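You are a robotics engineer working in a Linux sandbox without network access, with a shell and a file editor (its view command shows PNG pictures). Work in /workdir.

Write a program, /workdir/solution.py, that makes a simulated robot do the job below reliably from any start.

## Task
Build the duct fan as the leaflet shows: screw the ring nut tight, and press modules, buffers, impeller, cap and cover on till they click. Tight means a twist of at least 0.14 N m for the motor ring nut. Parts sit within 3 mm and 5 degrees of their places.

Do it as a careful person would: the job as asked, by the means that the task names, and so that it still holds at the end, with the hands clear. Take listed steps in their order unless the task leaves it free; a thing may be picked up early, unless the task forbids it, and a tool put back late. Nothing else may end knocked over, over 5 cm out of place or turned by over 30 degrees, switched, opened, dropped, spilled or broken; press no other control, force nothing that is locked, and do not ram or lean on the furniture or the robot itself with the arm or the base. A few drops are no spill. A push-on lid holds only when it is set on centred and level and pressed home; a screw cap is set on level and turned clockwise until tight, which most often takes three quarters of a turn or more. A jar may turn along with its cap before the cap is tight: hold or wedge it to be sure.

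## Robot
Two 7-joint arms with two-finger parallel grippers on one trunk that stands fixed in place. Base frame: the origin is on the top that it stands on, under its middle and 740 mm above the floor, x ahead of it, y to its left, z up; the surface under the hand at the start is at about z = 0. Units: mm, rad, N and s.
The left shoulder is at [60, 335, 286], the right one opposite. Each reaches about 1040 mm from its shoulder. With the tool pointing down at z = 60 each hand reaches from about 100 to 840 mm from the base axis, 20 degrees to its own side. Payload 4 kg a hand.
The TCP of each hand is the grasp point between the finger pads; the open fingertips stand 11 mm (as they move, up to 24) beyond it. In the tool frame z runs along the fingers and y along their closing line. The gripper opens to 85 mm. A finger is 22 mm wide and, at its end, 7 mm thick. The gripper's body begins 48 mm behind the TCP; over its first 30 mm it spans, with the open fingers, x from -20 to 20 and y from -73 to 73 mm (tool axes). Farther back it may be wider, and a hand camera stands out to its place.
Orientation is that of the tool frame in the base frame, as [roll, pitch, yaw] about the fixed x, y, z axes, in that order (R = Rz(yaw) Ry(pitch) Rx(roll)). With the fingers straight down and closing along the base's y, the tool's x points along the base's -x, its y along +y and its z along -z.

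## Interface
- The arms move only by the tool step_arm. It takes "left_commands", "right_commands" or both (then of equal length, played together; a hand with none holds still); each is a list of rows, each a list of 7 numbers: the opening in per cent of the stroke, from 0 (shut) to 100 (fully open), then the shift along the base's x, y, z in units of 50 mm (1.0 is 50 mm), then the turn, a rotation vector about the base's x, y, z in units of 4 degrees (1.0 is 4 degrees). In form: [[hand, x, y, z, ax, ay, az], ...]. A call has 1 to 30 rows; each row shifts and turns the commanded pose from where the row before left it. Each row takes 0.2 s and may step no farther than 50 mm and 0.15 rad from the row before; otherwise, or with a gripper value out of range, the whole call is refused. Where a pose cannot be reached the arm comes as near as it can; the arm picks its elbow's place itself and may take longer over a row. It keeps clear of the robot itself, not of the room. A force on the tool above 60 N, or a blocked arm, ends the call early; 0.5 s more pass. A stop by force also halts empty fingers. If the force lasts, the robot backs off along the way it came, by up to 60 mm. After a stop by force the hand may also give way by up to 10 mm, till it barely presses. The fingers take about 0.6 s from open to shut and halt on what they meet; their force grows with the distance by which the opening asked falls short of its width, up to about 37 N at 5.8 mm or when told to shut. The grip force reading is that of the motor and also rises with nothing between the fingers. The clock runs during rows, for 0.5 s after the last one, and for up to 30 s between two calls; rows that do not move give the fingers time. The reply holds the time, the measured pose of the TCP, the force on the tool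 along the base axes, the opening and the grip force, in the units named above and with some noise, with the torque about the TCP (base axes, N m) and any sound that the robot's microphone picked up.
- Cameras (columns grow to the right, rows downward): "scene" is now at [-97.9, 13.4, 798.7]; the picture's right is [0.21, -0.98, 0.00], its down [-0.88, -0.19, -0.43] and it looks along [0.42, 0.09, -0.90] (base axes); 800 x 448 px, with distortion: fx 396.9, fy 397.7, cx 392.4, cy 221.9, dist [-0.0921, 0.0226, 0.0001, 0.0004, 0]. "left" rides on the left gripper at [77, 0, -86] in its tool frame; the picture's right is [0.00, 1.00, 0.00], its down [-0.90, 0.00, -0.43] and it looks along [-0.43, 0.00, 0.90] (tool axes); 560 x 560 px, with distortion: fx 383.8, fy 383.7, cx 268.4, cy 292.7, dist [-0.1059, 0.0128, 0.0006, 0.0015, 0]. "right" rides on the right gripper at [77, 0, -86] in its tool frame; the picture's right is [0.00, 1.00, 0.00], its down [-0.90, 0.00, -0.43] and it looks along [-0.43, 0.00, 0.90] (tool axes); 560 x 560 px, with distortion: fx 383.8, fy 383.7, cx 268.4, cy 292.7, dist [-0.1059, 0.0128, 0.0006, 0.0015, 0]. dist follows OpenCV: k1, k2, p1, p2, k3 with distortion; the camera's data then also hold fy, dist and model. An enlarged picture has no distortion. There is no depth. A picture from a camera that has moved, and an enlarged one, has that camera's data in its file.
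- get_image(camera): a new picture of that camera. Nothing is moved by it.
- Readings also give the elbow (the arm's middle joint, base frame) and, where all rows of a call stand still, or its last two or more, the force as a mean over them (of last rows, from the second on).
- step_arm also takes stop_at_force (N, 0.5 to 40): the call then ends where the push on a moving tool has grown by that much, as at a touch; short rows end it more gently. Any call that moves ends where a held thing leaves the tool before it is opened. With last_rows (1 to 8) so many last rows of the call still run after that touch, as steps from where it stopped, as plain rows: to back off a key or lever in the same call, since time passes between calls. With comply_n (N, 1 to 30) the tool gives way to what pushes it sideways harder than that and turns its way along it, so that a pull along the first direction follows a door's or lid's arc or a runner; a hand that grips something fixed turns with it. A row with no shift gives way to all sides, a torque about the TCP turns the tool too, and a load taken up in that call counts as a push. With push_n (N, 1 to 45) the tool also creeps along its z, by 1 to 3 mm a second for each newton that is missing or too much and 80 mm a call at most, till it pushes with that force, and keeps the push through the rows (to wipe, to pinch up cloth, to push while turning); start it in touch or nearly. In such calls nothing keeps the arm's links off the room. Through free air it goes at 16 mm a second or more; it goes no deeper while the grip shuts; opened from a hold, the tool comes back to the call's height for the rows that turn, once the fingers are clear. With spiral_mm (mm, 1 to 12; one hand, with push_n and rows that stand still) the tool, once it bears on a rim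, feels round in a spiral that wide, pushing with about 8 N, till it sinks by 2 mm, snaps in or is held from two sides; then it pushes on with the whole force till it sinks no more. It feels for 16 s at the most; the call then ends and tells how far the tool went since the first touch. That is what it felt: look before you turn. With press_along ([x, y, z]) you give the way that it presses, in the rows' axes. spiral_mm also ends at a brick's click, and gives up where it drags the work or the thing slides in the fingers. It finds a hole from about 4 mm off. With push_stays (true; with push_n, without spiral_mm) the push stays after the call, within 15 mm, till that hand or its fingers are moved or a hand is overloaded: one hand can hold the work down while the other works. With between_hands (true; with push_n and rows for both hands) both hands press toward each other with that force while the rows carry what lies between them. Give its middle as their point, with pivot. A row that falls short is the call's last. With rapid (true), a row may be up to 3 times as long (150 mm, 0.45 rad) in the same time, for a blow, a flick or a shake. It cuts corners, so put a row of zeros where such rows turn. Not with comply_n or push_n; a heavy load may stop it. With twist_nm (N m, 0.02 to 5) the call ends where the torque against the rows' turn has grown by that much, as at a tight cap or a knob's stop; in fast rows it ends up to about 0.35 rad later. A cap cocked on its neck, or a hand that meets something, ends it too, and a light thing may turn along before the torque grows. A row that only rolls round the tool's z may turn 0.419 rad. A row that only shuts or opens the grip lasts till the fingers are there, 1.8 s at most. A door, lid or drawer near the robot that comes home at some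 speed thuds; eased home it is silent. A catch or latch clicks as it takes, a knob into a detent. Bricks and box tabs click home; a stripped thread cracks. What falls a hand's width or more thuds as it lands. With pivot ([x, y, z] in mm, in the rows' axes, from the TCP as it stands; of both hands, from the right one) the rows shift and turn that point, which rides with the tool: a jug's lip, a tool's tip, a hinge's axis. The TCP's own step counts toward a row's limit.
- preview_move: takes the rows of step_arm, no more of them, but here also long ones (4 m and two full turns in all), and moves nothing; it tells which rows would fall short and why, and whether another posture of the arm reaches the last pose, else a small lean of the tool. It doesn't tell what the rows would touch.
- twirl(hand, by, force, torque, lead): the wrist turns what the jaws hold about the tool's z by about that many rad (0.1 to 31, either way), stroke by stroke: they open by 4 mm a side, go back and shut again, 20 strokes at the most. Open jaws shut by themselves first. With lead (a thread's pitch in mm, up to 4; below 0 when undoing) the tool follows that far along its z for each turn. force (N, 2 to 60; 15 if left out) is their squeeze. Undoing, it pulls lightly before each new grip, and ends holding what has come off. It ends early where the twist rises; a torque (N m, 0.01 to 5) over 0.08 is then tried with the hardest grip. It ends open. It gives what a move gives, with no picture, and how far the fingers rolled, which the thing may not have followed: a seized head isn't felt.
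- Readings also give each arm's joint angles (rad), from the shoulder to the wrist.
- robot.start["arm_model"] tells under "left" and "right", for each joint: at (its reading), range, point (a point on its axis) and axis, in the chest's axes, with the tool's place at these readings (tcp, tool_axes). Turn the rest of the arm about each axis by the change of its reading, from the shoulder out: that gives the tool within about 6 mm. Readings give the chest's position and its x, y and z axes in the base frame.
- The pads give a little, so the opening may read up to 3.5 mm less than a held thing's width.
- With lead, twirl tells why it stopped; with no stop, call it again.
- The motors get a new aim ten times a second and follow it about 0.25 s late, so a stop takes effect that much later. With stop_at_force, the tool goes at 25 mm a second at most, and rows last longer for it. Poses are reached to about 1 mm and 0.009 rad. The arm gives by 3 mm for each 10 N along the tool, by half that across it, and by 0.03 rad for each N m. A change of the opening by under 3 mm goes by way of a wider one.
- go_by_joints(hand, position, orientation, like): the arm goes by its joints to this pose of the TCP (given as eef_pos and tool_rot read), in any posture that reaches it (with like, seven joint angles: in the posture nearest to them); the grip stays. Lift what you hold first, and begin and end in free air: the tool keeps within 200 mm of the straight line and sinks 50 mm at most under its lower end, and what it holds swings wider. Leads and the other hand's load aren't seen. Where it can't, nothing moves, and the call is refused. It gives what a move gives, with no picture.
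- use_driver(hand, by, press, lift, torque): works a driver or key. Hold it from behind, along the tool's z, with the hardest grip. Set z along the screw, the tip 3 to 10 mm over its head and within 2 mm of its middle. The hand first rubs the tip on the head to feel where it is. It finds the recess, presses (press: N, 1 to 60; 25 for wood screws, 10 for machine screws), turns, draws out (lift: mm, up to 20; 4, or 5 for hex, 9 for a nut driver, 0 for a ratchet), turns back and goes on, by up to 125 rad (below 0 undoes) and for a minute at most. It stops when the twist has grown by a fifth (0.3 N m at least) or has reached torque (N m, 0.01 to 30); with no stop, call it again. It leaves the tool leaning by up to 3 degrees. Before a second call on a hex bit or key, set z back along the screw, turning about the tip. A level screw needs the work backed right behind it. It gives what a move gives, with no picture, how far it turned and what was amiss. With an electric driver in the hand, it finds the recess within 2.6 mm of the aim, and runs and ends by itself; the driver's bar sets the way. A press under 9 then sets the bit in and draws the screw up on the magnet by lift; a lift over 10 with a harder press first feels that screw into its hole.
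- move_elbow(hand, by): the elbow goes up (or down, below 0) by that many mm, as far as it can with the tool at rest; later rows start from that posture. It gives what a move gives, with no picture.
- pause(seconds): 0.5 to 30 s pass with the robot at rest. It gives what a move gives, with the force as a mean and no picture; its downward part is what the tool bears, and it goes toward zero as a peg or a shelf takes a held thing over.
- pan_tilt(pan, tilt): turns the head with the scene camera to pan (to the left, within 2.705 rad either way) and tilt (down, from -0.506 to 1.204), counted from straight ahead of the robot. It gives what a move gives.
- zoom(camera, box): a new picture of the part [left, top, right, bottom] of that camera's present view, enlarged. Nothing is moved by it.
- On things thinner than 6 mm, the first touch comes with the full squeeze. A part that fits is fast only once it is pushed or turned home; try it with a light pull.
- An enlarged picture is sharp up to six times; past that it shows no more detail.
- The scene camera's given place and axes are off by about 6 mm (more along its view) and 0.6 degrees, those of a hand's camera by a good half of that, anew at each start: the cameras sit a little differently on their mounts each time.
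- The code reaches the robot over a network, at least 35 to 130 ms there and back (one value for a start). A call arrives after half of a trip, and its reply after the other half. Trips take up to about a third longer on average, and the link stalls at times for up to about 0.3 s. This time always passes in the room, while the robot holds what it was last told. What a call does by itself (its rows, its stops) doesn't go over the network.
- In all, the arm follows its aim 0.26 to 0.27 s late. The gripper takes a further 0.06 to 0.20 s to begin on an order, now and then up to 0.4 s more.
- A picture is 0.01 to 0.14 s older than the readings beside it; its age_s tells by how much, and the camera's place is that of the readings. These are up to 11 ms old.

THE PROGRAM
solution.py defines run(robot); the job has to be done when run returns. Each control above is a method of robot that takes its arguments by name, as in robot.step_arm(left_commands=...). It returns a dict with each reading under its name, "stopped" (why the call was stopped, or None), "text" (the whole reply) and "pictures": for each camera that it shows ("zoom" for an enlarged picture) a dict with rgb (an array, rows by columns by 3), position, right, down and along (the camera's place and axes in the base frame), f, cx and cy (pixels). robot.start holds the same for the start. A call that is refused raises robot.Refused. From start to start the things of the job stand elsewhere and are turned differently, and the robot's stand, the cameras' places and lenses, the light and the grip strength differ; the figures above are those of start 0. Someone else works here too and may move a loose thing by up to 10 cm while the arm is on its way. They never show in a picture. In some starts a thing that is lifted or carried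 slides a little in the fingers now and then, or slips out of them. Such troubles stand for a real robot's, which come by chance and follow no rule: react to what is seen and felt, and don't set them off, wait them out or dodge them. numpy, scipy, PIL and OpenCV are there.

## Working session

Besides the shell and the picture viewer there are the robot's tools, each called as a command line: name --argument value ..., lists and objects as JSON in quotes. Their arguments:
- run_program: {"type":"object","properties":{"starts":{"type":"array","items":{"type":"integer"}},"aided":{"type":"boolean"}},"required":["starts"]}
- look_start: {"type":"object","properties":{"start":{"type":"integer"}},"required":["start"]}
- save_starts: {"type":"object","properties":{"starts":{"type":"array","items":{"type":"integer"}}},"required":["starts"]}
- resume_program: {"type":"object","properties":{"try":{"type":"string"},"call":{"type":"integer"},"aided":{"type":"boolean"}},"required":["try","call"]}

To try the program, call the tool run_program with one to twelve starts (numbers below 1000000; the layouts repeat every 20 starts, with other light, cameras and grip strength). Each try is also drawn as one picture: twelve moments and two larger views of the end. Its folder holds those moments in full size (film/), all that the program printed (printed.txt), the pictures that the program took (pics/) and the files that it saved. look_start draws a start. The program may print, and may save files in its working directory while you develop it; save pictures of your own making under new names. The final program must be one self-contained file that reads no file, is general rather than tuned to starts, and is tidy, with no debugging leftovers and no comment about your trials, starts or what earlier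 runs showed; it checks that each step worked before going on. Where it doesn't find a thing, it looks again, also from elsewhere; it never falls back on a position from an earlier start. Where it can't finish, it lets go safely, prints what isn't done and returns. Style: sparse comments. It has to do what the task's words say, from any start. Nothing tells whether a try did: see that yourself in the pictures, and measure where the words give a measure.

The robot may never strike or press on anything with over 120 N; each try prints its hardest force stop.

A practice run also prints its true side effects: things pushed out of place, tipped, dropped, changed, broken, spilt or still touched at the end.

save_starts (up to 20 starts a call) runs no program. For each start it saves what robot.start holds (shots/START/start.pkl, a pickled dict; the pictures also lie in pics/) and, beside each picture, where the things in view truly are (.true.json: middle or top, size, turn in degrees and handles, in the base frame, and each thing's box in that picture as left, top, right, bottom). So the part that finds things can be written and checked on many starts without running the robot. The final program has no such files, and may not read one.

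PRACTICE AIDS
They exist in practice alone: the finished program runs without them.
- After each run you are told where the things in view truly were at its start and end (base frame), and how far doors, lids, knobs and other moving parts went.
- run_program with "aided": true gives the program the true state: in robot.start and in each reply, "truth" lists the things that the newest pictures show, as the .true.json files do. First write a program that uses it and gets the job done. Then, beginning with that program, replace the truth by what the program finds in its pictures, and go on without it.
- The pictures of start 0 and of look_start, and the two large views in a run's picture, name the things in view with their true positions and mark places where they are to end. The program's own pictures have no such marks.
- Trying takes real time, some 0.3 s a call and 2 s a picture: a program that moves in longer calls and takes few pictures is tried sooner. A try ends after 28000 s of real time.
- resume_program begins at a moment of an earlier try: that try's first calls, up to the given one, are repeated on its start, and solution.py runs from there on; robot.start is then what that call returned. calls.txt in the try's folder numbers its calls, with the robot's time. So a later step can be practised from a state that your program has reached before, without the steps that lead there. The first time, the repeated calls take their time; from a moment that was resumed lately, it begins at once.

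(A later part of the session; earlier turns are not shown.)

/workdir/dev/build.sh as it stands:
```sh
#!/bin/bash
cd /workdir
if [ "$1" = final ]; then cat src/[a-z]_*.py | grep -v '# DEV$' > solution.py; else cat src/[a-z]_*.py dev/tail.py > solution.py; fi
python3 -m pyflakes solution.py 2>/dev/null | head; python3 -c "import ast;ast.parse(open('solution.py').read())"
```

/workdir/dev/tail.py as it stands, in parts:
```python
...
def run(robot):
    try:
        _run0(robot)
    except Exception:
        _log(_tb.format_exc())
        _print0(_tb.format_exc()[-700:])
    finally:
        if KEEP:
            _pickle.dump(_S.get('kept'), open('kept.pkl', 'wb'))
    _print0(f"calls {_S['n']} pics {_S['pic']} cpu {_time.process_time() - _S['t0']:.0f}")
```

run_program --starts '[40,41,42,43,45,47,48,54,55,58,59,46]' --aided true

```text
start 40: the program ran to its end; ended at 2 s after 2 calls; force stops 0; side effects: none; picture: runs/023_start40/film.png
truly, at the start (base frame, mm): fan motor middle [369.0, -73.0, 49.0], turned -131.0 degrees; air guide ring middle [498.0, 235.0, 28.0], turned -80.0 degrees; motor ring nut middle [183.0, -204.0, 13.0], turned 102.0 degrees; timer module middle [187.0, -307.0, 18.0], turned 124.0 degrees; humidity module middle [181.0, 34.0, 16.0], turned 62.0 degrees; terminal block middle [452.0, -298.0, 21.0], turned -56.0 degrees; rubber buffer middle [218.0, -105.0, 17.0], turned -13.0 degrees; rubber buffer middle [457.0, 13.0, 17.0], turned -8.0 degrees; rubber buffer middle [312.0, -80.0, 17.0], turned 173.0 degrees; rubber buffer middle [394.0, -292.0, 17.0], turned 81.0 degrees; fan impeller middle [310.0, -177.0, 21.0], turned 61.0 degrees; shaft cap middle [208.0, 272.0, 17.0], turned 57.0 degrees;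 fan grille cover middle [241.0, 451.0, 45.0], turned -117.0 degrees; fan housing middle [325.0, 125.0, 44.0], turned -90.0 degrees; duct fan work board middle [375.0, 125.0, 34.0], turned -90.0 degrees; duct fan leaflet middle [670.0, 125.0, 133.0], turned -90.0 degrees
truly, at the end (base frame, mm): fan motor middle [369.0, -73.0, 49.0], turned -131.0 degrees; air guide ring middle [498.0, 235.0, 28.0], turned -80.0 degrees; motor ring nut middle [183.0, -204.0, 13.0], turned 102.0 degrees; timer module middle [187.0, -307.0, 18.0], turned 124.0 degrees; humidity module middle [181.0, 34.0, 16.0], turned 62.0 degrees; terminal block middle [452.0, -298.0, 21.0], turned -56.0 degrees; rubber buffer middle [218.0, -105.0, 17.0], turned -13.0 degrees; rubber buffer middle [457.0, 13.0, 17.0], turned -8.0 degrees; rubber buffer middle [312.0, -80.0, 17.0], turned 173.0 degrees; rubber buffer middle [394.0, -292.0, 17.0], turned 81.0 degrees; fan impeller middle [310.0, -177.0, 21.0], turned 61.0 degrees; shaft cap middle [208.0, 272.0, 17.0], turned 57.0 degrees; fan grille cover middle [241.0, 451.0, 45.0], turned -117.0 degrees; fan housing middle [325.0, 125.0, 44.0], turned -90.0 degrees; duct fan work board middle [375.0, 125.0, 34.0], turned -90.0 degrees; duct fan leaflet middle [670.0, 125.0, 133.0], turned -90.0 degrees
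~~^^^^^^^
  File "solution.py", line 1648, in run
    job.build()
    ~~~~~~~~~^^
  File "solution.py", line 1628, in build
    self.world.prepare()
    ~~~~~~~~~~~~~~~~~~^^
  File "solution.py", line 1121, in prepare
    eye = self.find_housing()
  File "solution.py", line 1749, in g
    r = f(self, *a, **k)
  File "solution.py", line 1095, in find_housing
    eye = self.turn_head(pan)
  File "solution.py", line 1082, in turn_head
    return camera_pose(self.link.call('get_image', camera='scene')['pictures']['scene'])
                       ~~~~~~~~~~~~~~^^^^^^^^^^^^^^^^^^^^^^^^^^^^^
  File "solution.py", line 1729, in _call
    if r['time_s'] > LIMIT:
       ~^^^^^^^^^^
KeyError: 'time_s'

calls 2 pics 0 cpu 0

start 41: the program ran to its end; ended at 1 s after 2 calls; force stops 0; side effects: none; picture: runs/023_start41/film.png
truly, at the start (base frame, mm): fan motor middle [521.0, 110.0, 49.0], turned -58.0 degrees; air guide ring middle [491.0, -9.0, 28.0], turned -91.0 degrees; motor ring nut middle [260.0, -140.0, 16.0], turned -90.0 degrees; timer module middle [174.0, -234.0, 9.0], turned -3.0 degrees; humidity module middle [427.0, -303.0, 21.0], turned 135.0 degrees; terminal block middle [388.0, -396.0, 21.0], turned -179.0 degrees; rubber buffer middle [267.0, -200.0, 17.0], turned -168.0 degrees; rubber buffer middle [177.0, -300.0, 8.0], turned 68.0 degrees; rubber buffer middle [566.0, -375.0, 8.0], turned 66.0 degrees; fan impeller middle [483.0, -209.0, 21.0], turned -63.0 degrees; shaft cap middle [412.0, -124.0, 17.0], turned 174.0 degrees; fan grille cover middle [412.0, 367.0, 45.0], turned 170.0 degrees; fan housing middle [325.0, 25.0, 44.0], turned -90.0 degrees; duct fan work board middle [375.0, 25.0, 34.0], turned -90.0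 degrees; duct fan leaflet middle [680.0, 52.0, 133.0], turned -91.0 degrees
truly, at the end (base frame, mm): fan motor middle [521.0, 110.0, 49.0], turned -58.0 degrees; air guide ring middle [491.0, -9.0, 28.0], turned -91.0 degrees; motor ring nut middle [260.0, -140.0, 16.0], turned -90.0 degrees; timer module middle [174.0, -234.0, 9.0], turned -3.0 degrees; humidity module middle [427.0, -303.0, 21.0], turned 135.0 degrees; terminal block middle [388.0, -396.0, 21.0], turned -179.0 degrees; rubber buffer middle [267.0, -200.0, 17.0], turned -168.0 degrees; rubber buffer middle [177.0, -300.0, 8.0], turned 68.0 degrees; rubber buffer middle [566.0, -375.0, 8.0], turned 66.0 degrees; fan impeller middle [483.0, -209.0, 21.0], turned -63.0 degrees; shaft cap middle [412.0, -124.0, 17.0], turned 174.0 degrees; fan grille cover middle [412.0, 367.0, 45.0], turned 170.0 degrees; fan housing middle [325.0, 25.0, 44.0], turned -90.0 degrees; duct fan work board middle [375.0, 25.0, 34.0], turned -90.0 degrees; duct fan leaflet middle [680.0, 52.0, 133.0], turned -91.0 degrees
~~^^^^^^^
  File "solution.py", line 1648, in run
    job.build()
    ~~~~~~~~~^^
  File "solution.py", line 1628, in build
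    self.world.prepare()
    ~~~~~~~~~~~~~~~~~~^^
  File "solution.py", line 1121, in prepare
    eye = self.find_housing()
  File "solution.py", line 1749, in g
    r = f(self, *a, **k)
  File "solution.py", line 1095, in find_housing
    eye = self.turn_head(pan)
  File "solution.py", line 1082, in turn_head
    return camera_pose(self.link.call('get_image', camera='scene')['pictures']['scene'])
                       ~~~~~~~~~~~~~~^^^^^^^^^^^^^^^^^^^^^^^^^^^^^
  File "solution.py", line 1729, in _call
    if r['time_s'] > LIMIT:
       ~^^^^^^^^^^
KeyError: 'time_s'

calls 2 pics 0 cpu 0

start 42: the program ran to its end; ended at 1 s after 2 calls; force stops 0; side effects: none; picture: runs/023_start42/film.png
truly, at the start (base frame, mm): fan motor middle [171.0, -111.0, 44.0], turned -107.0 degrees; air guide ring middle [475.0, 195.0, 28.0], turned -90.0 degrees; motor ring nut middle [274.0, -179.0, 16.0], turned -77.0 degrees; timer module middle [381.0, -432.0, 19.0], turned -166.0 degrees; humidity module middle [213.0, -193.0, 21.0], turned -90.0 degrees; terminal block middle [443.0, -363.0, 21.0], turned 1.0 degrees; rubber buffer middle [244.0, -286.0, 17.0], turned -17.0 degrees; rubber buffer middle [525.0, -292.0, 17.0], turned -106.0 degrees; rubber buffer middle [183.0, -266.0, 8.0], turned -23.0 degrees; rubber buffer middle [320.0, -92.0, 17.0], turned 67.0 degrees; fan impeller middle [397.0, -197.0, 21.0], turned 95.0 degrees; shaft cap middle [443.0, 93.0, 17.0], turned -98.0 degrees; fan grille cover middle [413.0, 373.0, 45.0], turned -84.0 degrees; fan housing middle [325.0, 25.0, 44.0], turned -90.0 degrees; duct fan work board middle [375.0, 25.0, 34.0], turned -90.0 degrees; duct fan leaflet middle [670.0, 25.0, 133.0], turned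 -90.0 degrees
truly, at the end (base frame, mm): fan motor middle [171.0, -111.0, 44.0], turned -107.0 degrees; air guide ring middle [475.0, 195.0, 28.0], turned -90.0 degrees; motor ring nut middle [274.0, -179.0, 16.0], turned -77.0 degrees; timer module middle [381.0, -432.0, 19.0], turned -166.0 degrees; humidity module middle [213.0, -193.0, 21.0], turned -90.0 degrees; terminal block middle [443.0, -363.0, 21.0], turned 1.0 degrees; rubber buffer middle [244.0, -286.0, 17.0], turned -17.0 degrees; rubber buffer middle [525.0, -292.0, 17.0], turned -106.0 degrees; rubber buffer middle [183.0, -266.0, 8.0], turned -23.0 degrees; rubber buffer middle [320.0, -92.0, 17.0], turned 67.0 degrees; fan impeller middle [397.0, -197.0, 21.0], turned 95.0 degrees; shaft cap middle [443.0, 93.0, 17.0], turned -98.0 degrees; fan grille cover middle [413.0, 373.0, 45.0], turned -84.0 degrees; fan housing middle [325.0, 25.0, 44.0], turned -90.0 degrees; duct fan work board middle [375.0, 25.0, 34.0], turned -90.0 degrees; duct fan leaflet middle [670.0, 25.0, 133.0], turned -90.0 degrees
~~^^^^^^^
  File "solution.py", line 1648, in run
    job.build()
    ~~~~~~~~~^^
  File "solution.py", line 1628, in build
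    self.world.prepare()
    ~~~~~~~~~~~~~~~~~~^^
  File "solution.py", line 1121, in prepare
    eye = self.find_housing()
  File "solution.py", line 1749, in g
    r = f(self, *a, **k)
  File "solution.py", line 1095, in find_housing
    eye = self.turn_head(pan)
  File "solution.py", line 1082, in turn_head
    return camera_pose(self.link.call('get_image', camera='scene')['pictures']['scene'])
                       ~~~~~~~~~~~~~~^^^^^^^^^^^^^^^^^^^^^^^^^^^^^
  File "solution.py", line 1729, in _call
    if r['time_s'] > LIMIT:
       ~^^^^^^^^^^
KeyError: 'time_s'

calls 2 pics 0 cpu 0

start 43: the program ran to its end; ended at 2 s after 2 calls; force stops 0; side effects: none; picture: runs/023_start43/film.png
truly, at the start (base frame, mm): fan motor middle [518.0, -161.0, 49.0], turned -93.0 degrees; air guide ring middle [428.0, 383.0, 28.0], turned 88.0 degrees; motor ring nut middle [98.0, 205.0, 7.0], turned 59.0 degrees; timer module middle [117.0, -4.0, 12.0], turned -29.0 degrees; humidity module middle [180.0, 233.0, 16.0], turned -92.0 degrees; terminal block middle [348.0, -236.0, 17.0], turned -141.0 degrees; rubber buffer middle [91.0, -62.0, 8.0], turned -156.0 degrees; rubber buffer middle [362.0, -161.0, 17.0], turned 78.0 degrees; rubber buffer middle [255.0, -173.0, 17.0], turned 152.0 degrees; rubber buffer middle [292.0, -2.0, 17.0], turned 170.0 degrees; fan impeller middle [445.0, 65.0, 21.0], turned -4.0 degrees; shaft cap middle [500.0, 223.0, 17.0], turned -149.0 degrees; fan grille cover middle [219.0, 502.0, 45.0], turned -121.0 degrees; fan housing middle [325.0, 225.0, 44.0], turned -90.0 degrees; duct fan leaflet middle [678.0, 239.0, 133.0], turned -91.0 degrees; duct fan work board middle [375.0, 225.0, 34.0], turned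 -90.0 degrees
truly, at the end (base frame, mm): fan motor middle [518.0, -161.0, 49.0], turned -93.0 degrees; air guide ring middle [428.0, 383.0, 28.0], turned 88.0 degrees; motor ring nut middle [98.0, 205.0, 7.0], turned 59.0 degrees; timer module middle [117.0, -4.0, 12.0], turned -29.0 degrees; humidity module middle [180.0, 233.0, 16.0], turned -92.0 degrees; terminal block middle [348.0, -236.0, 17.0], turned -141.0 degrees; rubber buffer middle [91.0, -62.0, 8.0], turned -156.0 degrees; rubber buffer middle [362.0, -161.0, 17.0], turned 78.0 degrees; rubber buffer middle [255.0, -173.0, 17.0], turned 152.0 degrees; rubber buffer middle [292.0, -2.0, 17.0], turned 170.0 degrees; fan impeller middle [445.0, 65.0, 21.0], turned -4.0 degrees; shaft cap middle [500.0, 223.0, 17.0], turned -149.0 degrees; fan grille cover middle [219.0, 502.0, 45.0], turned -121.0 degrees; fan housing middle [325.0, 225.0, 44.0], turned -90.0 degrees; duct fan leaflet middle [678.0, 239.0, 133.0], turned -91.0 degrees; duct fan work board middle [375.0, 225.0, 34.0], turned -90.0 degrees
~~^^^^^^^
  File "solution.py", line 1648, in run
    job.build()
    ~~~~~~~~~^^
  File "solution.py", line 1628, in build
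    self.world.prepare()
    ~~~~~~~~~~~~~~~~~~^^
  File "solution.py", line 1121, in prepare
    eye = self.find_housing()
  File "solution.py", line 1749, in g
    r = f(self, *a, **k)
  File "solution.py", line 1095, in find_housing
    eye = self.turn_head(pan)
  File "solution.py", line 1082, in turn_head
    return camera_pose(self.link.call('get_image', camera='scene')['pictures']['scene'])
                       ~~~~~~~~~~~~~~^^^^^^^^^^^^^^^^^^^^^^^^^^^^^
  File "solution.py", line 1729, in _call
    if r['time_s'] > LIMIT:
       ~^^^^^^^^^^
KeyError: 'time_s'

calls 2 pics 0 cpu 0

start 45: the program ran to its end; ended at 1 s after 2 calls; force stops 0; side effects: none; picture: runs/023_start45/film.png
truly, at the start (base frame, mm): fan motor middle [468.0, -354.0, 49.0], turned 123.0 degrees; air guide ring middle [300.0, 132.0, 28.0], turned -171.0 degrees; motor ring nut middle [46.0, -124.0, 7.0], turned 75.0 degrees; timer module middle [419.0, -74.0, 21.0], turned 30.0 degrees; humidity module middle [350.0, -485.0, 17.0], turned 10.0 degrees; terminal block middle [412.0, -229.0, 21.0], turned -116.0 degrees; rubber buffer middle [399.0, -175.0, 17.0], turned 140.0 degrees; rubber buffer middle [469.0, -420.0, 17.0], turned -165.0 degrees; rubber buffer middle [132.0, -283.0, 8.0], turned -29.0 degrees; rubber buffer middle [232.0, -140.0, 17.0], turned -60.0 degrees; fan impeller middle [236.0, -293.0, 21.0], turned -15.0 degrees; shaft cap middle [429.0, 260.0, 17.0], turned 168.0 degrees; fan grille cover middle [254.0, 349.0, 45.0], turned 87.0 degrees; duct fan leaflet middle [620.0, -25.0, 133.0], turned -90.0 degrees; fan housing middle [275.0, -25.0, 44.0], turned -90.0 degrees; duct fan work board middle [325.0, -25.0, 34.0],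 turned -90.0 degrees
truly, at the end (base frame, mm): fan motor middle [468.0, -354.0, 49.0], turned 123.0 degrees; air guide ring middle [300.0, 132.0, 28.0], turned -171.0 degrees; motor ring nut middle [46.0, -124.0, 7.0], turned 75.0 degrees; timer module middle [419.0, -74.0, 21.0], turned 30.0 degrees; humidity module middle [350.0, -485.0, 17.0], turned 10.0 degrees; terminal block middle [412.0, -229.0, 21.0], turned -116.0 degrees; rubber buffer middle [399.0, -175.0, 17.0], turned 140.0 degrees; rubber buffer middle [469.0, -420.0, 17.0], turned -165.0 degrees; rubber buffer middle [132.0, -283.0, 8.0], turned -29.0 degrees; rubber buffer middle [232.0, -140.0, 17.0], turned -60.0 degrees; fan impeller middle [236.0, -293.0, 21.0], turned -15.0 degrees; shaft cap middle [429.0, 260.0, 17.0], turned 168.0 degrees; fan grille cover middle [254.0, 349.0, 45.0], turned 87.0 degrees; duct fan leaflet middle [620.0, -25.0, 133.0], turned -90.0 degrees; fan housing middle [275.0, -25.0, 44.0], turned -90.0 degrees; duct fan work board middle [325.0, -25.0, 34.0], turned -90.0 degrees
~~^^^^^^^
  File "solution.py", line 1648, in run
    job.build()
    ~~~~~~~~~^^
  File "solution.py", line 1628, in build
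    self.world.prepare()
    ~~~~~~~~~~~~~~~~~~^^
  File "solution.py", line 1121, in prepare
    eye = self.find_housing()
  File "solution.py", line 1749, in g
    r = f(self, *a, **k)
  File "solution.py", line 1095, in find_housing
    eye = self.turn_head(pan)
  File "solution.py", line 1082, in turn_head
    return camera_pose(self.link.call('get_image', camera='scene')['pictures']['scene'])
                       ~~~~~~~~~~~~~~^^^^^^^^^^^^^^^^^^^^^^^^^^^^^
  File "solution.py", line 1729, in _call
    if r['time_s'] > LIMIT:
       ~^^^^^^^^^^
KeyError: 'time_s'

calls 2 pics 0 cpu 0

start 47: the program ran to its end; ended at 1 s after 2 calls; force stops 0; side effects: none; picture: runs/023_start47/film.png
truly, at the start (base frame, mm): fan motor middle [575.0, -241.0, 44.0], turned -155.0 degrees; air guide ring middle [477.0, 344.0, 28.0], turned 18.0 degrees; motor ring nut middle [181.0, 231.0, 12.0], turned 117.0 degrees; timer module middle [394.0, -238.0, 21.0], turned 156.0 degrees; humidity module middle [527.0, 68.0, 21.0], turned -140.0 degrees; terminal block middle [198.0, -360.0, 9.0], turned 16.0 degrees; rubber buffer middle [262.0, -105.0, 17.0], turned 126.0 degrees; rubber buffer middle [344.0, -313.0, 17.0], turned 167.0 degrees; rubber buffer middle [255.0, -335.0, 8.0], turned 13.0 degrees; rubber buffer middle [463.0, -44.0, 17.0], turned 45.0 degrees; fan impeller middle [178.0, -144.0, 18.0], turned 85.0 degrees; shaft cap middle [475.0, 182.0, 17.0], turned 82.0 degrees; fan grille cover middle [255.0, 440.0, 45.0], turned -80.0 degrees; fan housing middle [325.0, 125.0, 44.0], turned -90.0 degrees; duct fan work board middle [375.0, 125.0, 34.0], turned -90.0 degrees; duct fan leaflet middle [675.0, 110.0, 133.0], turned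 -91.0 degrees
truly, at the end (base frame, mm): fan motor middle [575.0, -241.0, 44.0], turned -155.0 degrees; air guide ring middle [477.0, 344.0, 28.0], turned 18.0 degrees; motor ring nut middle [181.0, 231.0, 12.0], turned 117.0 degrees; timer module middle [394.0, -238.0, 21.0], turned 156.0 degrees; humidity module middle [527.0, 68.0, 21.0], turned -140.0 degrees; terminal block middle [198.0, -360.0, 9.0], turned 16.0 degrees; rubber buffer middle [262.0, -105.0, 17.0], turned 126.0 degrees; rubber buffer middle [344.0, -313.0, 17.0], turned 167.0 degrees; rubber buffer middle [255.0, -335.0, 8.0], turned 13.0 degrees; rubber buffer middle [463.0, -44.0, 17.0], turned 45.0 degrees; fan impeller middle [178.0, -144.0, 18.0], turned 85.0 degrees; shaft cap middle [475.0, 182.0, 17.0], turned 82.0 degrees; fan grille cover middle [255.0, 440.0, 45.0], turned -80.0 degrees; fan housing middle [325.0, 125.0, 44.0], turned -90.0 degrees; duct fan work board middle [375.0, 125.0, 34.0], turned -90.0 degrees; duct fan leaflet middle [675.0, 110.0, 133.0], turned -91.0 degrees
~~^^^^^^^
  File "solution.py", line 1648, in run
    job.build()
    ~~~~~~~~~^^
  File "solution.py", line 1628, in build
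    self.world.prepare()
    ~~~~~~~~~~~~~~~~~~^^
  File "solution.py", line 1121, in prepare
    eye = self.find_housing()
  File "solution.py", line 1749, in g
    r = f(self, *a, **k)
  File "solution.py", line 1095, in find_housing
    eye = self.turn_head(pan)
  File "solution.py", line 1082, in turn_head
    return camera_pose(self.link.call('get_image', camera='scene')['pictures']['scene'])
                       ~~~~~~~~~~~~~~^^^^^^^^^^^^^^^^^^^^^^^^^^^^^
  File "solution.py", line 1729, in _call
    if r['time_s'] > LIMIT:
       ~^^^^^^^^^^
KeyError: 'time_s'

calls 2 pics 0 cpu 0

start 48: the program ran to its end; ended at 2 s after 2 calls; force stops 0; side effects: none; picture: runs/023_start48/film.png
truly, at the start (base frame, mm): fan motor middle [473.0, 219.0, 49.0], turned -64.0 degrees; air guide ring middle [490.0, 315.0, 28.0], turned -179.0 degrees; motor ring nut middle [284.0, 261.0, 16.0], turned 107.0 degrees; timer module middle [173.0, 157.0, 16.0], turned 99.0 degrees; humidity module middle [276.0, -255.0, 21.0], turned -52.0 degrees; terminal block middle [226.0, -285.0, 21.0], turned -112.0 degrees; rubber buffer middle [208.0, -139.0, 17.0], turned -88.0 degrees; rubber buffer middle [80.0, -97.0, 8.0], turned -179.0 degrees; rubber buffer middle [184.0, -158.0, 8.0], turned -90.0 degrees; rubber buffer middle [494.0, -296.0, 17.0], turned -105.0 degrees; fan impeller middle [489.0, -183.0, 21.0], turned -92.0 degrees; shaft cap middle [141.0, 86.0, 8.0], turned 41.0 degrees; fan grille cover middle [236.0, 443.0, 45.0], turned 30.0 degrees; fan housing middle [325.0, 125.0, 44.0], turned -90.0 degrees; duct fan work board middle [375.0, 125.0, 34.0], turned -90.0 degrees; duct fan leaflet middle [676.0, 123.0, 133.0], turned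 -91.0 degrees
truly, at the end (base frame, mm): fan motor middle [473.0, 219.0, 49.0], turned -64.0 degrees; air guide ring middle [490.0, 315.0, 28.0], turned -179.0 degrees; motor ring nut middle [284.0, 261.0, 16.0], turned 107.0 degrees; timer module middle [173.0, 157.0, 16.0], turned 99.0 degrees; humidity module middle [276.0, -255.0, 21.0], turned -52.0 degrees; terminal block middle [226.0, -285.0, 21.0], turned -112.0 degrees; rubber buffer middle [208.0, -139.0, 17.0], turned -88.0 degrees; rubber buffer middle [80.0, -97.0, 8.0], turned -179.0 degrees; rubber buffer middle [184.0, -158.0, 8.0], turned -90.0 degrees; rubber buffer middle [494.0, -296.0, 17.0], turned -105.0 degrees; fan impeller middle [489.0, -183.0, 21.0], turned -92.0 degrees; shaft cap middle [141.0, 86.0, 8.0], turned 41.0 degrees; fan grille cover middle [236.0, 443.0, 45.0], turned 30.0 degrees; fan housing middle [325.0, 125.0, 44.0], turned -90.0 degrees; duct fan work board middle [375.0, 125.0, 34.0], turned -90.0 degrees; duct fan leaflet middle [676.0, 123.0, 133.0], turned -91.0 degrees
~~^^^^^^^
  File "solution.py", line 1648, in run
    job.build()
    ~~~~~~~~~^^
  File "solution.py", line 1628, in build
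    self.world.prepare()
    ~~~~~~~~~~~~~~~~~~^^
  File "solution.py", line 1121, in prepare
    eye = self.find_housing()
  File "solution.py", line 1749, in g
    r = f(self, *a, **k)
  File "solution.py", line 1095, in find_housing
    eye = self.turn_head(pan)
  File "solution.py", line 1082, in turn_head
    return camera_pose(self.link.call('get_image', camera='scene')['pictures']['scene'])
                       ~~~~~~~~~~~~~~^^^^^^^^^^^^^^^^^^^^^^^^^^^^^
  File "solution.py", line 1729, in _call
    if r['time_s'] > LIMIT:
       ~^^^^^^^^^^
KeyError: 'time_s'

calls 2 pics 0 cpu 0

start 54: the program ran to its end; ended at 1 s after 2 calls; force stops 0; side effects: none; picture: runs/023_start54/film.png
truly, at the start (base frame, mm): fan motor middle [416.0, -433.0, 49.0], turned 168.0 degrees; air guide ring middle [454.0, 147.0, 28.0], turned -72.0 degrees; motor ring nut middle [335.0, 111.0, 16.0], turned -94.0 degrees; timer module middle [500.0, -103.0, 21.0], turned 80.0 degrees; humidity module middle [399.0, -245.0, 21.0], turned 10.0 degrees; terminal block middle [329.0, -272.0, 21.0], turned 37.0 degrees; rubber buffer middle [73.0, -238.0, 8.0], turned -160.0 degrees; rubber buffer middle [205.0, -258.0, 17.0], turned 143.0 degrees; rubber buffer middle [407.0, -185.0, 17.0], turned -14.0 degrees; rubber buffer middle [261.0, -325.0, 17.0], turned -9.0 degrees; fan impeller middle [475.0, -205.0, 21.0], turned -90.0 degrees; shaft cap middle [234.0, 204.0, 17.0], turned 12.0 degrees; fan grille cover middle [337.0, 325.0, 45.0], turned 89.0 degrees; fan housing middle [325.0, -25.0, 44.0], turned -90.0 degrees; duct fan leaflet middle [675.0, -34.0, 133.0], turned -88.0 degrees; duct fan work board middle [375.0, -25.0, 34.0], turned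 -90.0 degrees
truly, at the end (base frame, mm): fan motor middle [416.0, -433.0, 49.0], turned 168.0 degrees; air guide ring middle [454.0, 147.0, 28.0], turned -72.0 degrees; motor ring nut middle [335.0, 111.0, 16.0], turned -94.0 degrees; timer module middle [500.0, -103.0, 21.0], turned 80.0 degrees; humidity module middle [399.0, -245.0, 21.0], turned 10.0 degrees; terminal block middle [329.0, -272.0, 21.0], turned 37.0 degrees; rubber buffer middle [73.0, -238.0, 8.0], turned -160.0 degrees; rubber buffer middle [205.0, -258.0, 17.0], turned 143.0 degrees; rubber buffer middle [407.0, -185.0, 17.0], turned -14.0 degrees; rubber buffer middle [261.0, -325.0, 17.0], turned -9.0 degrees; fan impeller middle [475.0, -205.0, 21.0], turned -90.0 degrees; shaft cap middle [234.0, 204.0, 17.0], turned 12.0 degrees; fan grille cover middle [337.0, 325.0, 45.0], turned 89.0 degrees; fan housing middle [325.0, -25.0, 44.0], turned -90.0 degrees; duct fan leaflet middle [675.0, -34.0, 133.0], turned -88.0 degrees; duct fan work board middle [375.0, -25.0, 34.0], turned -90.0 degrees
~~^^^^^^^
  File "solution.py", line 1648, in run
    job.build()
    ~~~~~~~~~^^
  File "solution.py", line 1628, in build
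    self.world.prepare()
    ~~~~~~~~~~~~~~~~~~^^
  File "solution.py", line 1121, in prepare
    eye = self.find_housing()
  File "solution.py", line 1749, in g
    r = f(self, *a, **k)
  File "solution.py", line 1095, in find_housing
    eye = self.turn_head(pan)
  File "solution.py", line 1082, in turn_head
    return camera_pose(self.link.call('get_image', camera='scene')['pictures']['scene'])
                       ~~~~~~~~~~~~~~^^^^^^^^^^^^^^^^^^^^^^^^^^^^^
  File "solution.py", line 1729, in _call
    if r['time_s'] > LIMIT:
       ~^^^^^^^^^^
KeyError: 'time_s'

calls 2 pics 0 cpu 0

start 55: the program ran to its end; ended at 1 s after 2 calls; force stops 0; side effects: none; picture: runs/023_start55/film.png
truly, at the start (base frame, mm): fan motor middle [68.0, -79.0, 40.0], turned 172.0 degrees; air guide ring middle [440.0, 145.0, 28.0], turned -174.0 degrees; motor ring nut middle [249.0, -255.0, 16.0], turned 10.0 degrees; timer module middle [266.0, -378.0, 21.0], turned 167.0 degrees; humidity module middle [322.0, -512.0, 21.0], turned -21.0 degrees; terminal block middle [539.0, -493.0, 12.0], turned -24.0 degrees; rubber buffer middle [404.0, -532.0, 17.0], turned 36.0 degrees; rubber buffer middle [212.0, -361.0, 17.0], turned -21.0 degrees; rubber buffer middle [312.0, -350.0, 17.0], turned 129.0 degrees; fan impeller middle [424.0, -340.0, 21.0], turned -131.0 degrees; shaft cap middle [488.0, -121.0, 17.0], turned 124.0 degrees; fan grille cover middle [157.0, 154.0, 45.0], turned 67.0 degrees; duct fan leaflet middle [627.0, -161.0, 133.0], turned -91.0 degrees; fan housing middle [275.0, -125.0, 44.0], turned -90.0 degrees; duct fan work board middle [325.0, -125.0, 34.0], turned -90.0 degrees
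truly, at the end (base frame, mm): fan motor middle [68.0, -79.0, 40.0], turned 172.0 degrees; air guide ring middle [440.0, 145.0, 28.0], turned -174.0 degrees; motor ring nut middle [249.0, -255.0, 16.0], turned 10.0 degrees; timer module middle [266.0, -378.0, 21.0], turned 167.0 degrees; humidity module middle [322.0, -512.0, 21.0], turned -21.0 degrees; terminal block middle [539.0, -493.0, 12.0], turned -24.0 degrees; rubber buffer middle [404.0, -532.0, 17.0], turned 36.0 degrees; rubber buffer middle [212.0, -361.0, 17.0], turned -21.0 degrees; rubber buffer middle [312.0, -350.0, 17.0], turned 129.0 degrees; fan impeller middle [424.0, -340.0, 21.0], turned -131.0 degrees; shaft cap middle [488.0, -121.0, 17.0], turned 124.0 degrees; fan grille cover middle [157.0, 154.0, 45.0], turned 67.0 degrees; duct fan leaflet middle [627.0, -161.0, 133.0], turned -91.0 degrees; fan housing middle [275.0, -125.0, 44.0], turned -90.0 degrees; duct fan work board middle [325.0, -125.0, 34.0], turned -90.0 degrees
~~^^^^^^^
  File "solution.py", line 1648, in run
    job.build()
    ~~~~~~~~~^^
  File "solution.py", line 1628, in build
    self.world.prepare()
    ~~~~~~~~~~~~~~~~~~^^
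  File "solution.py", line 1121, in prepare
    eye = self.find_housing()
  File "solution.py", line 1749, in g
    r = f(self, *a, **k)
  File "solution.py", line 1095, in find_housing
    eye = self.turn_head(pan)
  File "solution.py", line 1082, in turn_head
    return camera_pose(self.link.call('get_image', camera='scene')['pictures']['scene'])
                       ~~~~~~~~~~~~~~^^^^^^^^^^^^^^^^^^^^^^^^^^^^^
  File "solution.py", line 1729, in _call
    if r['time_s'] > LIMIT:
       ~^^^^^^^^^^
KeyError: 'time_s'

calls 2 pics 0 cpu 0

start 58: the program ran to its end; ended at 1 s after 2 calls; force stops 0; side effects: none; picture: runs/023_start58/film.png
truly, at the start (base frame, mm): fan motor middle [479.0, -14.0, 49.0], turned -34.0 degrees; air guide ring middle [293.0, 130.0, 28.0], turned 173.0 degrees; motor ring nut middle [451.0, -100.0, 16.0], turned -106.0 degrees; timer module middle [295.0, -154.0, 21.0], turned -10.0 degrees; humidity module middle [328.0, -230.0, 21.0], turned -55.0 degrees; terminal block middle [338.0, -423.0, 21.0], turned -155.0 degrees; rubber buffer middle [227.0, -450.0, 17.0], turned -37.0 degrees; rubber buffer middle [502.0, -440.0, 17.0], turned -90.0 degrees; rubber buffer middle [131.0, -333.0, 8.0], turned 87.0 degrees; rubber buffer middle [256.0, -221.0, 17.0], turned -15.0 degrees; fan impeller middle [403.0, -318.0, 21.0], turned -166.0 degrees; shaft cap middle [194.0, 167.0, 17.0], turned -103.0 degrees; fan grille cover middle [316.0, 313.0, 45.0], turned -74.0 degrees; duct fan leaflet middle [620.0, -25.0, 133.0], turned -90.0 degrees; fan housing middle [275.0, -25.0, 44.0], turned -90.0 degrees; duct fan work board middle [325.0, -25.0, 34.0], turned -90.0 degrees
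truly, at the end (base frame, mm): fan motor middle [479.0, -14.0, 49.0], turned -34.0 degrees; air guide ring middle [293.0, 130.0, 28.0], turned 173.0 degrees; motor ring nut middle [451.0, -100.0, 16.0], turned -106.0 degrees; timer module middle [295.0, -154.0, 21.0], turned -10.0 degrees; humidity module middle [328.0, -230.0, 21.0], turned -55.0 degrees; terminal block middle [338.0, -423.0, 21.0], turned -155.0 degrees; rubber buffer middle [227.0, -450.0, 17.0], turned -37.0 degrees; rubber buffer middle [502.0, -440.0, 17.0], turned -90.0 degrees; rubber buffer middle [131.0, -333.0, 8.0], turned 87.0 degrees; rubber buffer middle [256.0, -221.0, 17.0], turned -15.0 degrees; fan impeller middle [403.0, -318.0, 21.0], turned -166.0 degrees; shaft cap middle [194.0, 167.0, 17.0], turned -103.0 degrees; fan grille cover middle [316.0, 313.0, 45.0], turned -74.0 degrees; duct fan leaflet middle [620.0, -25.0, 133.0], turned -90.0 degrees; fan housing middle [275.0, -25.0, 44.0], turned -90.0 degrees; duct fan work board middle [325.0, -25.0, 34.0], turned -90.0 degrees
~~^^^^^^^
  File "solution.py", line 1648, in run
    job.build()
    ~~~~~~~~~^^
  File "solution.py", line 1628, in build
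    self.world.prepare()
    ~~~~~~~~~~~~~~~~~~^^
  File "solution.py", line 1121, in prepare
    eye = self.find_housing()
  File "solution.py", line 1749, in g
    r = f(self, *a, **k)
  File "solution.py", line 1095, in find_housing
    eye = self.turn_head(pan)
  File "solution.py", line 1082, in turn_head
    return camera_pose(self.link.call('get_image', camera='scene')['pictures']['scene'])
                       ~~~~~~~~~~~~~~^^^^^^^^^^^^^^^^^^^^^^^^^^^^^
  File "solution.py", line 1729, in _call
    if r['time_s'] > LIMIT:
       ~^^^^^^^^^^
KeyError: 'time_s'

calls 2 pics 0 cpu 0

start 59: the program ran to its end; ended at 1 s after 2 calls; force stops 0; side effects: none; picture: runs/023_start59/film.png
truly, at the start (base frame, mm): fan motor middle [486.0, 109.0, 49.0], turned -119.0 degrees; air guide ring middle [267.0, 196.0, 28.0], turned -3.0 degrees; motor ring nut middle [512.0, 6.0, 16.0], turned 119.0 degrees; timer module middle [294.0, -290.0, 21.0], turned -108.0 degrees; humidity module middle [410.0, -448.0, 9.0], turned 14.0 degrees; terminal block middle [535.0, -242.0, 21.0], turned -122.0 degrees; rubber buffer middle [242.0, -289.0, 17.0], turned 28.0 degrees; rubber buffer middle [463.0, -149.0, 17.0], turned -168.0 degrees; rubber buffer middle [427.0, -149.0, 17.0], turned -3.0 degrees; rubber buffer middle [155.0, -263.0, 8.0], turned -180.0 degrees; fan impeller middle [580.0, -333.0, 17.0], turned 159.0 degrees; shaft cap middle [162.0, 47.0, 8.0], turned 64.0 degrees; fan grille cover middle [274.0, 416.0, 45.0], turned -82.0 degrees; fan housing middle [325.0, 25.0, 44.0], turned -90.0 degrees; duct fan work board middle [375.0, 25.0, 34.0], turned -90.0 degrees; duct fan leaflet middle [675.0, 34.0, 133.0], turned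 -91.0 degrees
truly, at the end (base frame, mm): fan motor middle [486.0, 109.0, 49.0], turned -119.0 degrees; air guide ring middle [267.0, 196.0, 28.0], turned -3.0 degrees; motor ring nut middle [512.0, 6.0, 16.0], turned 119.0 degrees; timer module middle [294.0, -290.0, 21.0], turned -108.0 degrees; humidity module middle [410.0, -448.0, 9.0], turned 14.0 degrees; terminal block middle [535.0, -242.0, 21.0], turned -122.0 degrees; rubber buffer middle [242.0, -289.0, 17.0], turned 28.0 degrees; rubber buffer middle [463.0, -149.0, 17.0], turned -168.0 degrees; rubber buffer middle [427.0, -149.0, 17.0], turned -3.0 degrees; rubber buffer middle [155.0, -263.0, 8.0], turned -180.0 degrees; fan impeller middle [580.0, -333.0, 17.0], turned 159.0 degrees; shaft cap middle [162.0, 47.0, 8.0], turned 64.0 degrees; fan grille cover middle [274.0, 416.0, 45.0], turned -82.0 degrees; fan housing middle [325.0, 25.0, 44.0], turned -90.0 degrees; duct fan work board middle [375.0, 25.0, 34.0], turned -90.0 degrees; duct fan leaflet middle [675.0, 34.0, 133.0], turned -91.0 degrees
~~^^^^^^^
  File "solution.py", line 1648, in run
    job.build()
    ~~~~~~~~~^^
  File "solution.py", line 1628, in build
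    self.world.prepare()
    ~~~~~~~~~~~~~~~~~~^^
  File "solution.py", line 1121, in prepare
    eye = self.find_housing()
  File "solution.py", line 1749, in g
    r = f(self, *a, **k)
  File "solution.py", line 1095, in find_housing
    eye = self.turn_head(pan)
  File "solution.py", line 1082, in turn_head
    return camera_pose(self.link.call('get_image', camera='scene')['pictures']['scene'])
                       ~~~~~~~~~~~~~~^^^^^^^^^^^^^^^^^^^^^^^^^^^^^
  File "solution.py", line 1729, in _call
    if r['time_s'] > LIMIT:
       ~^^^^^^^^^^
KeyError: 'time_s'

calls 2 pics 0 cpu 0

start 46: the program ran to its end; ended at 1 s after 2 calls; force stops 0; side effects: none; picture: runs/023_start46/film.png
truly, at the start (base frame, mm): fan motor middle [363.0, -413.0, 49.0], turned -29.0 degrees; air guide ring middle [475.0, 195.0, 28.0], turned -90.0 degrees; motor ring nut middle [167.0, -111.0, 7.0], turned 2.0 degrees; timer module middle [451.0, -421.0, 21.0], turned 69.0 degrees; humidity module middle [325.0, -183.0, 21.0], turned 83.0 degrees; terminal block middle [490.0, -7.0, 21.0], turned 0.0 degrees; rubber buffer middle [237.0, -437.0, 8.0], turned 180.0 degrees; rubber buffer middle [181.0, -321.0, 8.0], turned 157.0 degrees; rubber buffer middle [300.0, -254.0, 17.0], turned 63.0 degrees; rubber buffer middle [445.0, -233.0, 17.0], turned 156.0 degrees; fan impeller middle [514.0, -319.0, 21.0], turned 117.0 degrees; shaft cap middle [503.0, 281.0, 17.0], turned 48.0 degrees; fan grille cover middle [248.0, 355.0, 45.0], turned -168.0 degrees; fan housing middle [325.0, 25.0, 44.0], turned -90.0 degrees; duct fan leaflet middle [682.0, 42.0, 133.0], turned -90.0 degrees; duct fan work board middle [375.0, 25.0, 34.0], turned -90.0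 degrees
truly, at the end (base frame, mm): fan motor middle [363.0, -413.0, 49.0], turned -29.0 degrees; air guide ring middle [475.0, 195.0, 28.0], turned -90.0 degrees; motor ring nut middle [167.0, -111.0, 7.0], turned 2.0 degrees; timer module middle [451.0, -421.0, 21.0], turned 69.0 degrees; humidity module middle [325.0, -183.0, 21.0], turned 83.0 degrees; terminal block middle [490.0, -7.0, 21.0], turned 0.0 degrees; rubber buffer middle [237.0, -437.0, 8.0], turned 180.0 degrees; rubber buffer middle [181.0, -321.0, 8.0], turned 157.0 degrees; rubber buffer middle [300.0, -254.0, 17.0], turned 63.0 degrees; rubber buffer middle [445.0, -233.0, 17.0], turned 156.0 degrees; fan impeller middle [514.0, -319.0, 21.0], turned 117.0 degrees; shaft cap middle [503.0, 281.0, 17.0], turned 48.0 degrees; fan grille cover middle [248.0, 355.0, 45.0], turned -168.0 degrees; fan housing middle [325.0, 25.0, 44.0], turned -90.0 degrees; duct fan leaflet middle [682.0, 42.0, 133.0], turned -90.0 degrees; duct fan work board middle [375.0, 25.0, 34.0], turned -90.0 degrees
~~^^^^^^^
  File "solution.py", line 1648, in run
    job.build()
    ~~~~~~~~~^^
  File "solution.py", line 1628, in build
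    self.world.prepare()
    ~~~~~~~~~~~~~~~~~~^^
  File "solution.py", line 1121, in prepare
    eye = self.find_housing()
  File "solution.py", line 1749, in g
    r = f(self, *a, **k)
  File "solution.py", line 1095, in find_housing
    eye = self.turn_head(pan)
  File "solution.py", line 1082, in turn_head
    return camera_pose(self.link.call('get_image', camera='scene')['pictures']['scene'])
                       ~~~~~~~~~~~~~~^^^^^^^^^^^^^^^^^^^^^^^^^^^^^
  File "solution.py", line 1729, in _call
    if r['time_s'] > LIMIT:
       ~^^^^^^^^^^
KeyError: 'time_s'

calls 2 pics 0 cpu 0
```

```bash
cd /workdir; sed -i "s/if r\['time_s'\] > LIMIT:/if self.state['time_s'] > LIMIT:/; s/_print0(_tb.format_exc()\[-700:\])/_print0(_tb.format_exc()[-200:])/" dev/tail.py; rm -rf runs/023_*; dev/build.sh
```

```text
(no output)
```

run_program --starts '[47,41]' --aided true

```text
start 47: the program ran to its end; ended at 441 s after 202 calls; force stops 0; side effects: none; picture: runs/024_start47/film.png
truly, at the start (base frame, mm): fan motor middle [575.0, -241.0, 44.0], turned -155.0 degrees; air guide ring middle [477.0, 344.0, 28.0], turned 18.0 degrees; motor ring nut middle [181.0, 231.0, 12.0], turned 117.0 degrees; timer module middle [394.0, -238.0, 21.0], turned 156.0 degrees; humidity module middle [527.0, 68.0, 21.0], turned -140.0 degrees; terminal block middle [198.0, -360.0, 9.0], turned 16.0 degrees; rubber buffer middle [262.0, -105.0, 17.0], turned 126.0 degrees; rubber buffer middle [344.0, -313.0, 17.0], turned 167.0 degrees; rubber buffer middle [255.0, -335.0, 8.0], turned 13.0 degrees; rubber buffer middle [463.0, -44.0, 17.0], turned 45.0 degrees; fan impeller middle [178.0, -144.0, 18.0], turned 85.0 degrees; shaft cap middle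 [475.0, 182.0, 17.0], turned 82.0 degrees; fan grille cover middle [255.0, 440.0, 45.0], turned -80.0 degrees; fan housing middle [325.0, 125.0, 44.0], turned -90.0 degrees; duct fan work board middle [375.0, 125.0, 34.0], turned -90.0 degrees; duct fan leaflet middle [675.0, 110.0, 133.0], turned -91.0 degrees
truly, at the end (base frame, mm): fan motor middle [326.0, 125.0, 73.0], turned -65.0 degrees; air guide ring middle [477.0, 344.0, 28.0], turned 18.0 degrees; motor ring nut middle [325.0, 124.0, 77.0], turned 96.0 degrees; timer module middle [394.0, -238.0, 21.0], turned 156.0 degrees; humidity module middle [527.0, 68.0, 21.0], turned -140.0 degrees; terminal block middle [198.0, -360.0, 9.0], turned 16.0 degrees; rubber buffer middle [262.0, -105.0, 17.0], turned 126.0 degrees; rubber buffer middle [344.0, -313.0, 17.0], turned 167.0 degrees; rubber buffer middle [255.0, -335.0, 8.0], turned 13.0 degrees; rubber buffer middle [463.0, -44.0, 17.0], turned 45.0 degrees; fan impeller middle [178.0, -144.0, 18.0], turned 85.0 degrees; shaft cap middle [475.0, 182.0, 17.0], turned 82.0 degrees; fan grille cover middle [255.0, 440.0, 45.0], turned -80.0 degrees
Stopped: the ring nut could not be fitted.
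Not fitted: ring nut, terminal block, humidity module, timer module, rubber buffer, impeller, shaft cap, air guide ring, cover
calls 202 pics 21 cpu 84

start 41: the program ran to its end; ended at 938 s after 384 calls; force stops 0; side effects: none; picture: runs/024_start41/film.png
truly, at the start (base frame, mm): fan motor middle [521.0, 110.0, 49.0], turned -58.0 degrees; air guide ring middle [491.0, -9.0, 28.0], turned -91.0 degrees; motor ring nut middle [260.0, -140.0, 16.0], turned -90.0 degrees; timer module middle [174.0, -234.0, 9.0], turned -3.0 degrees; humidity module middle [427.0, -303.0, 21.0], turned 135.0 degrees; terminal block middle [388.0, -396.0, 21.0], turned -179.0 degrees; rubber buffer middle [267.0, -200.0, 17.0], turned -168.0 degrees; rubber buffer middle [177.0, -300.0, 8.0], turned 68.0 degrees; rubber buffer middle [566.0, -375.0, 8.0], turned 66.0 degrees; fan impeller middle [483.0, -209.0, 21.0], turned -63.0 degrees; shaft cap middle [412.0, -124.0, 17.0], turned 174.0 degrees; fan grille cover middle [412.0, 367.0, 45.0], turned 170.0 degrees; fan housing middle [325.0, 25.0, 44.0], turned -90.0 degrees; duct fan work board middle [375.0, 25.0, 34.0], turned -90.0 degrees; duct fan leaflet middle [680.0, 52.0, 133.0], turned -91.0 degrees
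truly, at the end (base frame, mm): fan motor middle [325.0, 25.0, 72.0], turned 33.0 degrees; air guide ring middle [491.0, -9.0, 28.0], turned -91.0 degrees; motor ring nut middle [325.0, 25.0, 72.0], turned 165.0 degrees; timer module middle [152.0, -175.0, 9.0], turned 118.0 degrees; humidity module middle [326.0, -42.0, 80.0], turned 91.0 degrees; terminal block middle [392.0, 25.0, 80.0], turned -90.0 degrees; rubber buffer middle [267.0, -200.0, 17.0], turned -168.0 degrees; rubber buffer middle [98.0, 11.0, 8.0], turned 47.0 degrees; rubber buffer middle [177.0, -300.0, 8.0], turned 68.0 degrees; rubber buffer middle [566.0, -375.0, 8.0], turned 66.0 degrees; fan impeller middle [483.0, -209.0, 21.0], turned -63.0 degrees; shaft cap middle [412.0, -124.0, 17.0], turned 174.0 degrees; fan grille cover middle [412.0, 367.0, 45.0], turned 170.0 degrees
Stopped: the timer module could not be fitted.
Not fitted: timer module, rubber buffer, impeller, shaft cap, air guide ring, cover
calls 384 pics 46 cpu 139
```

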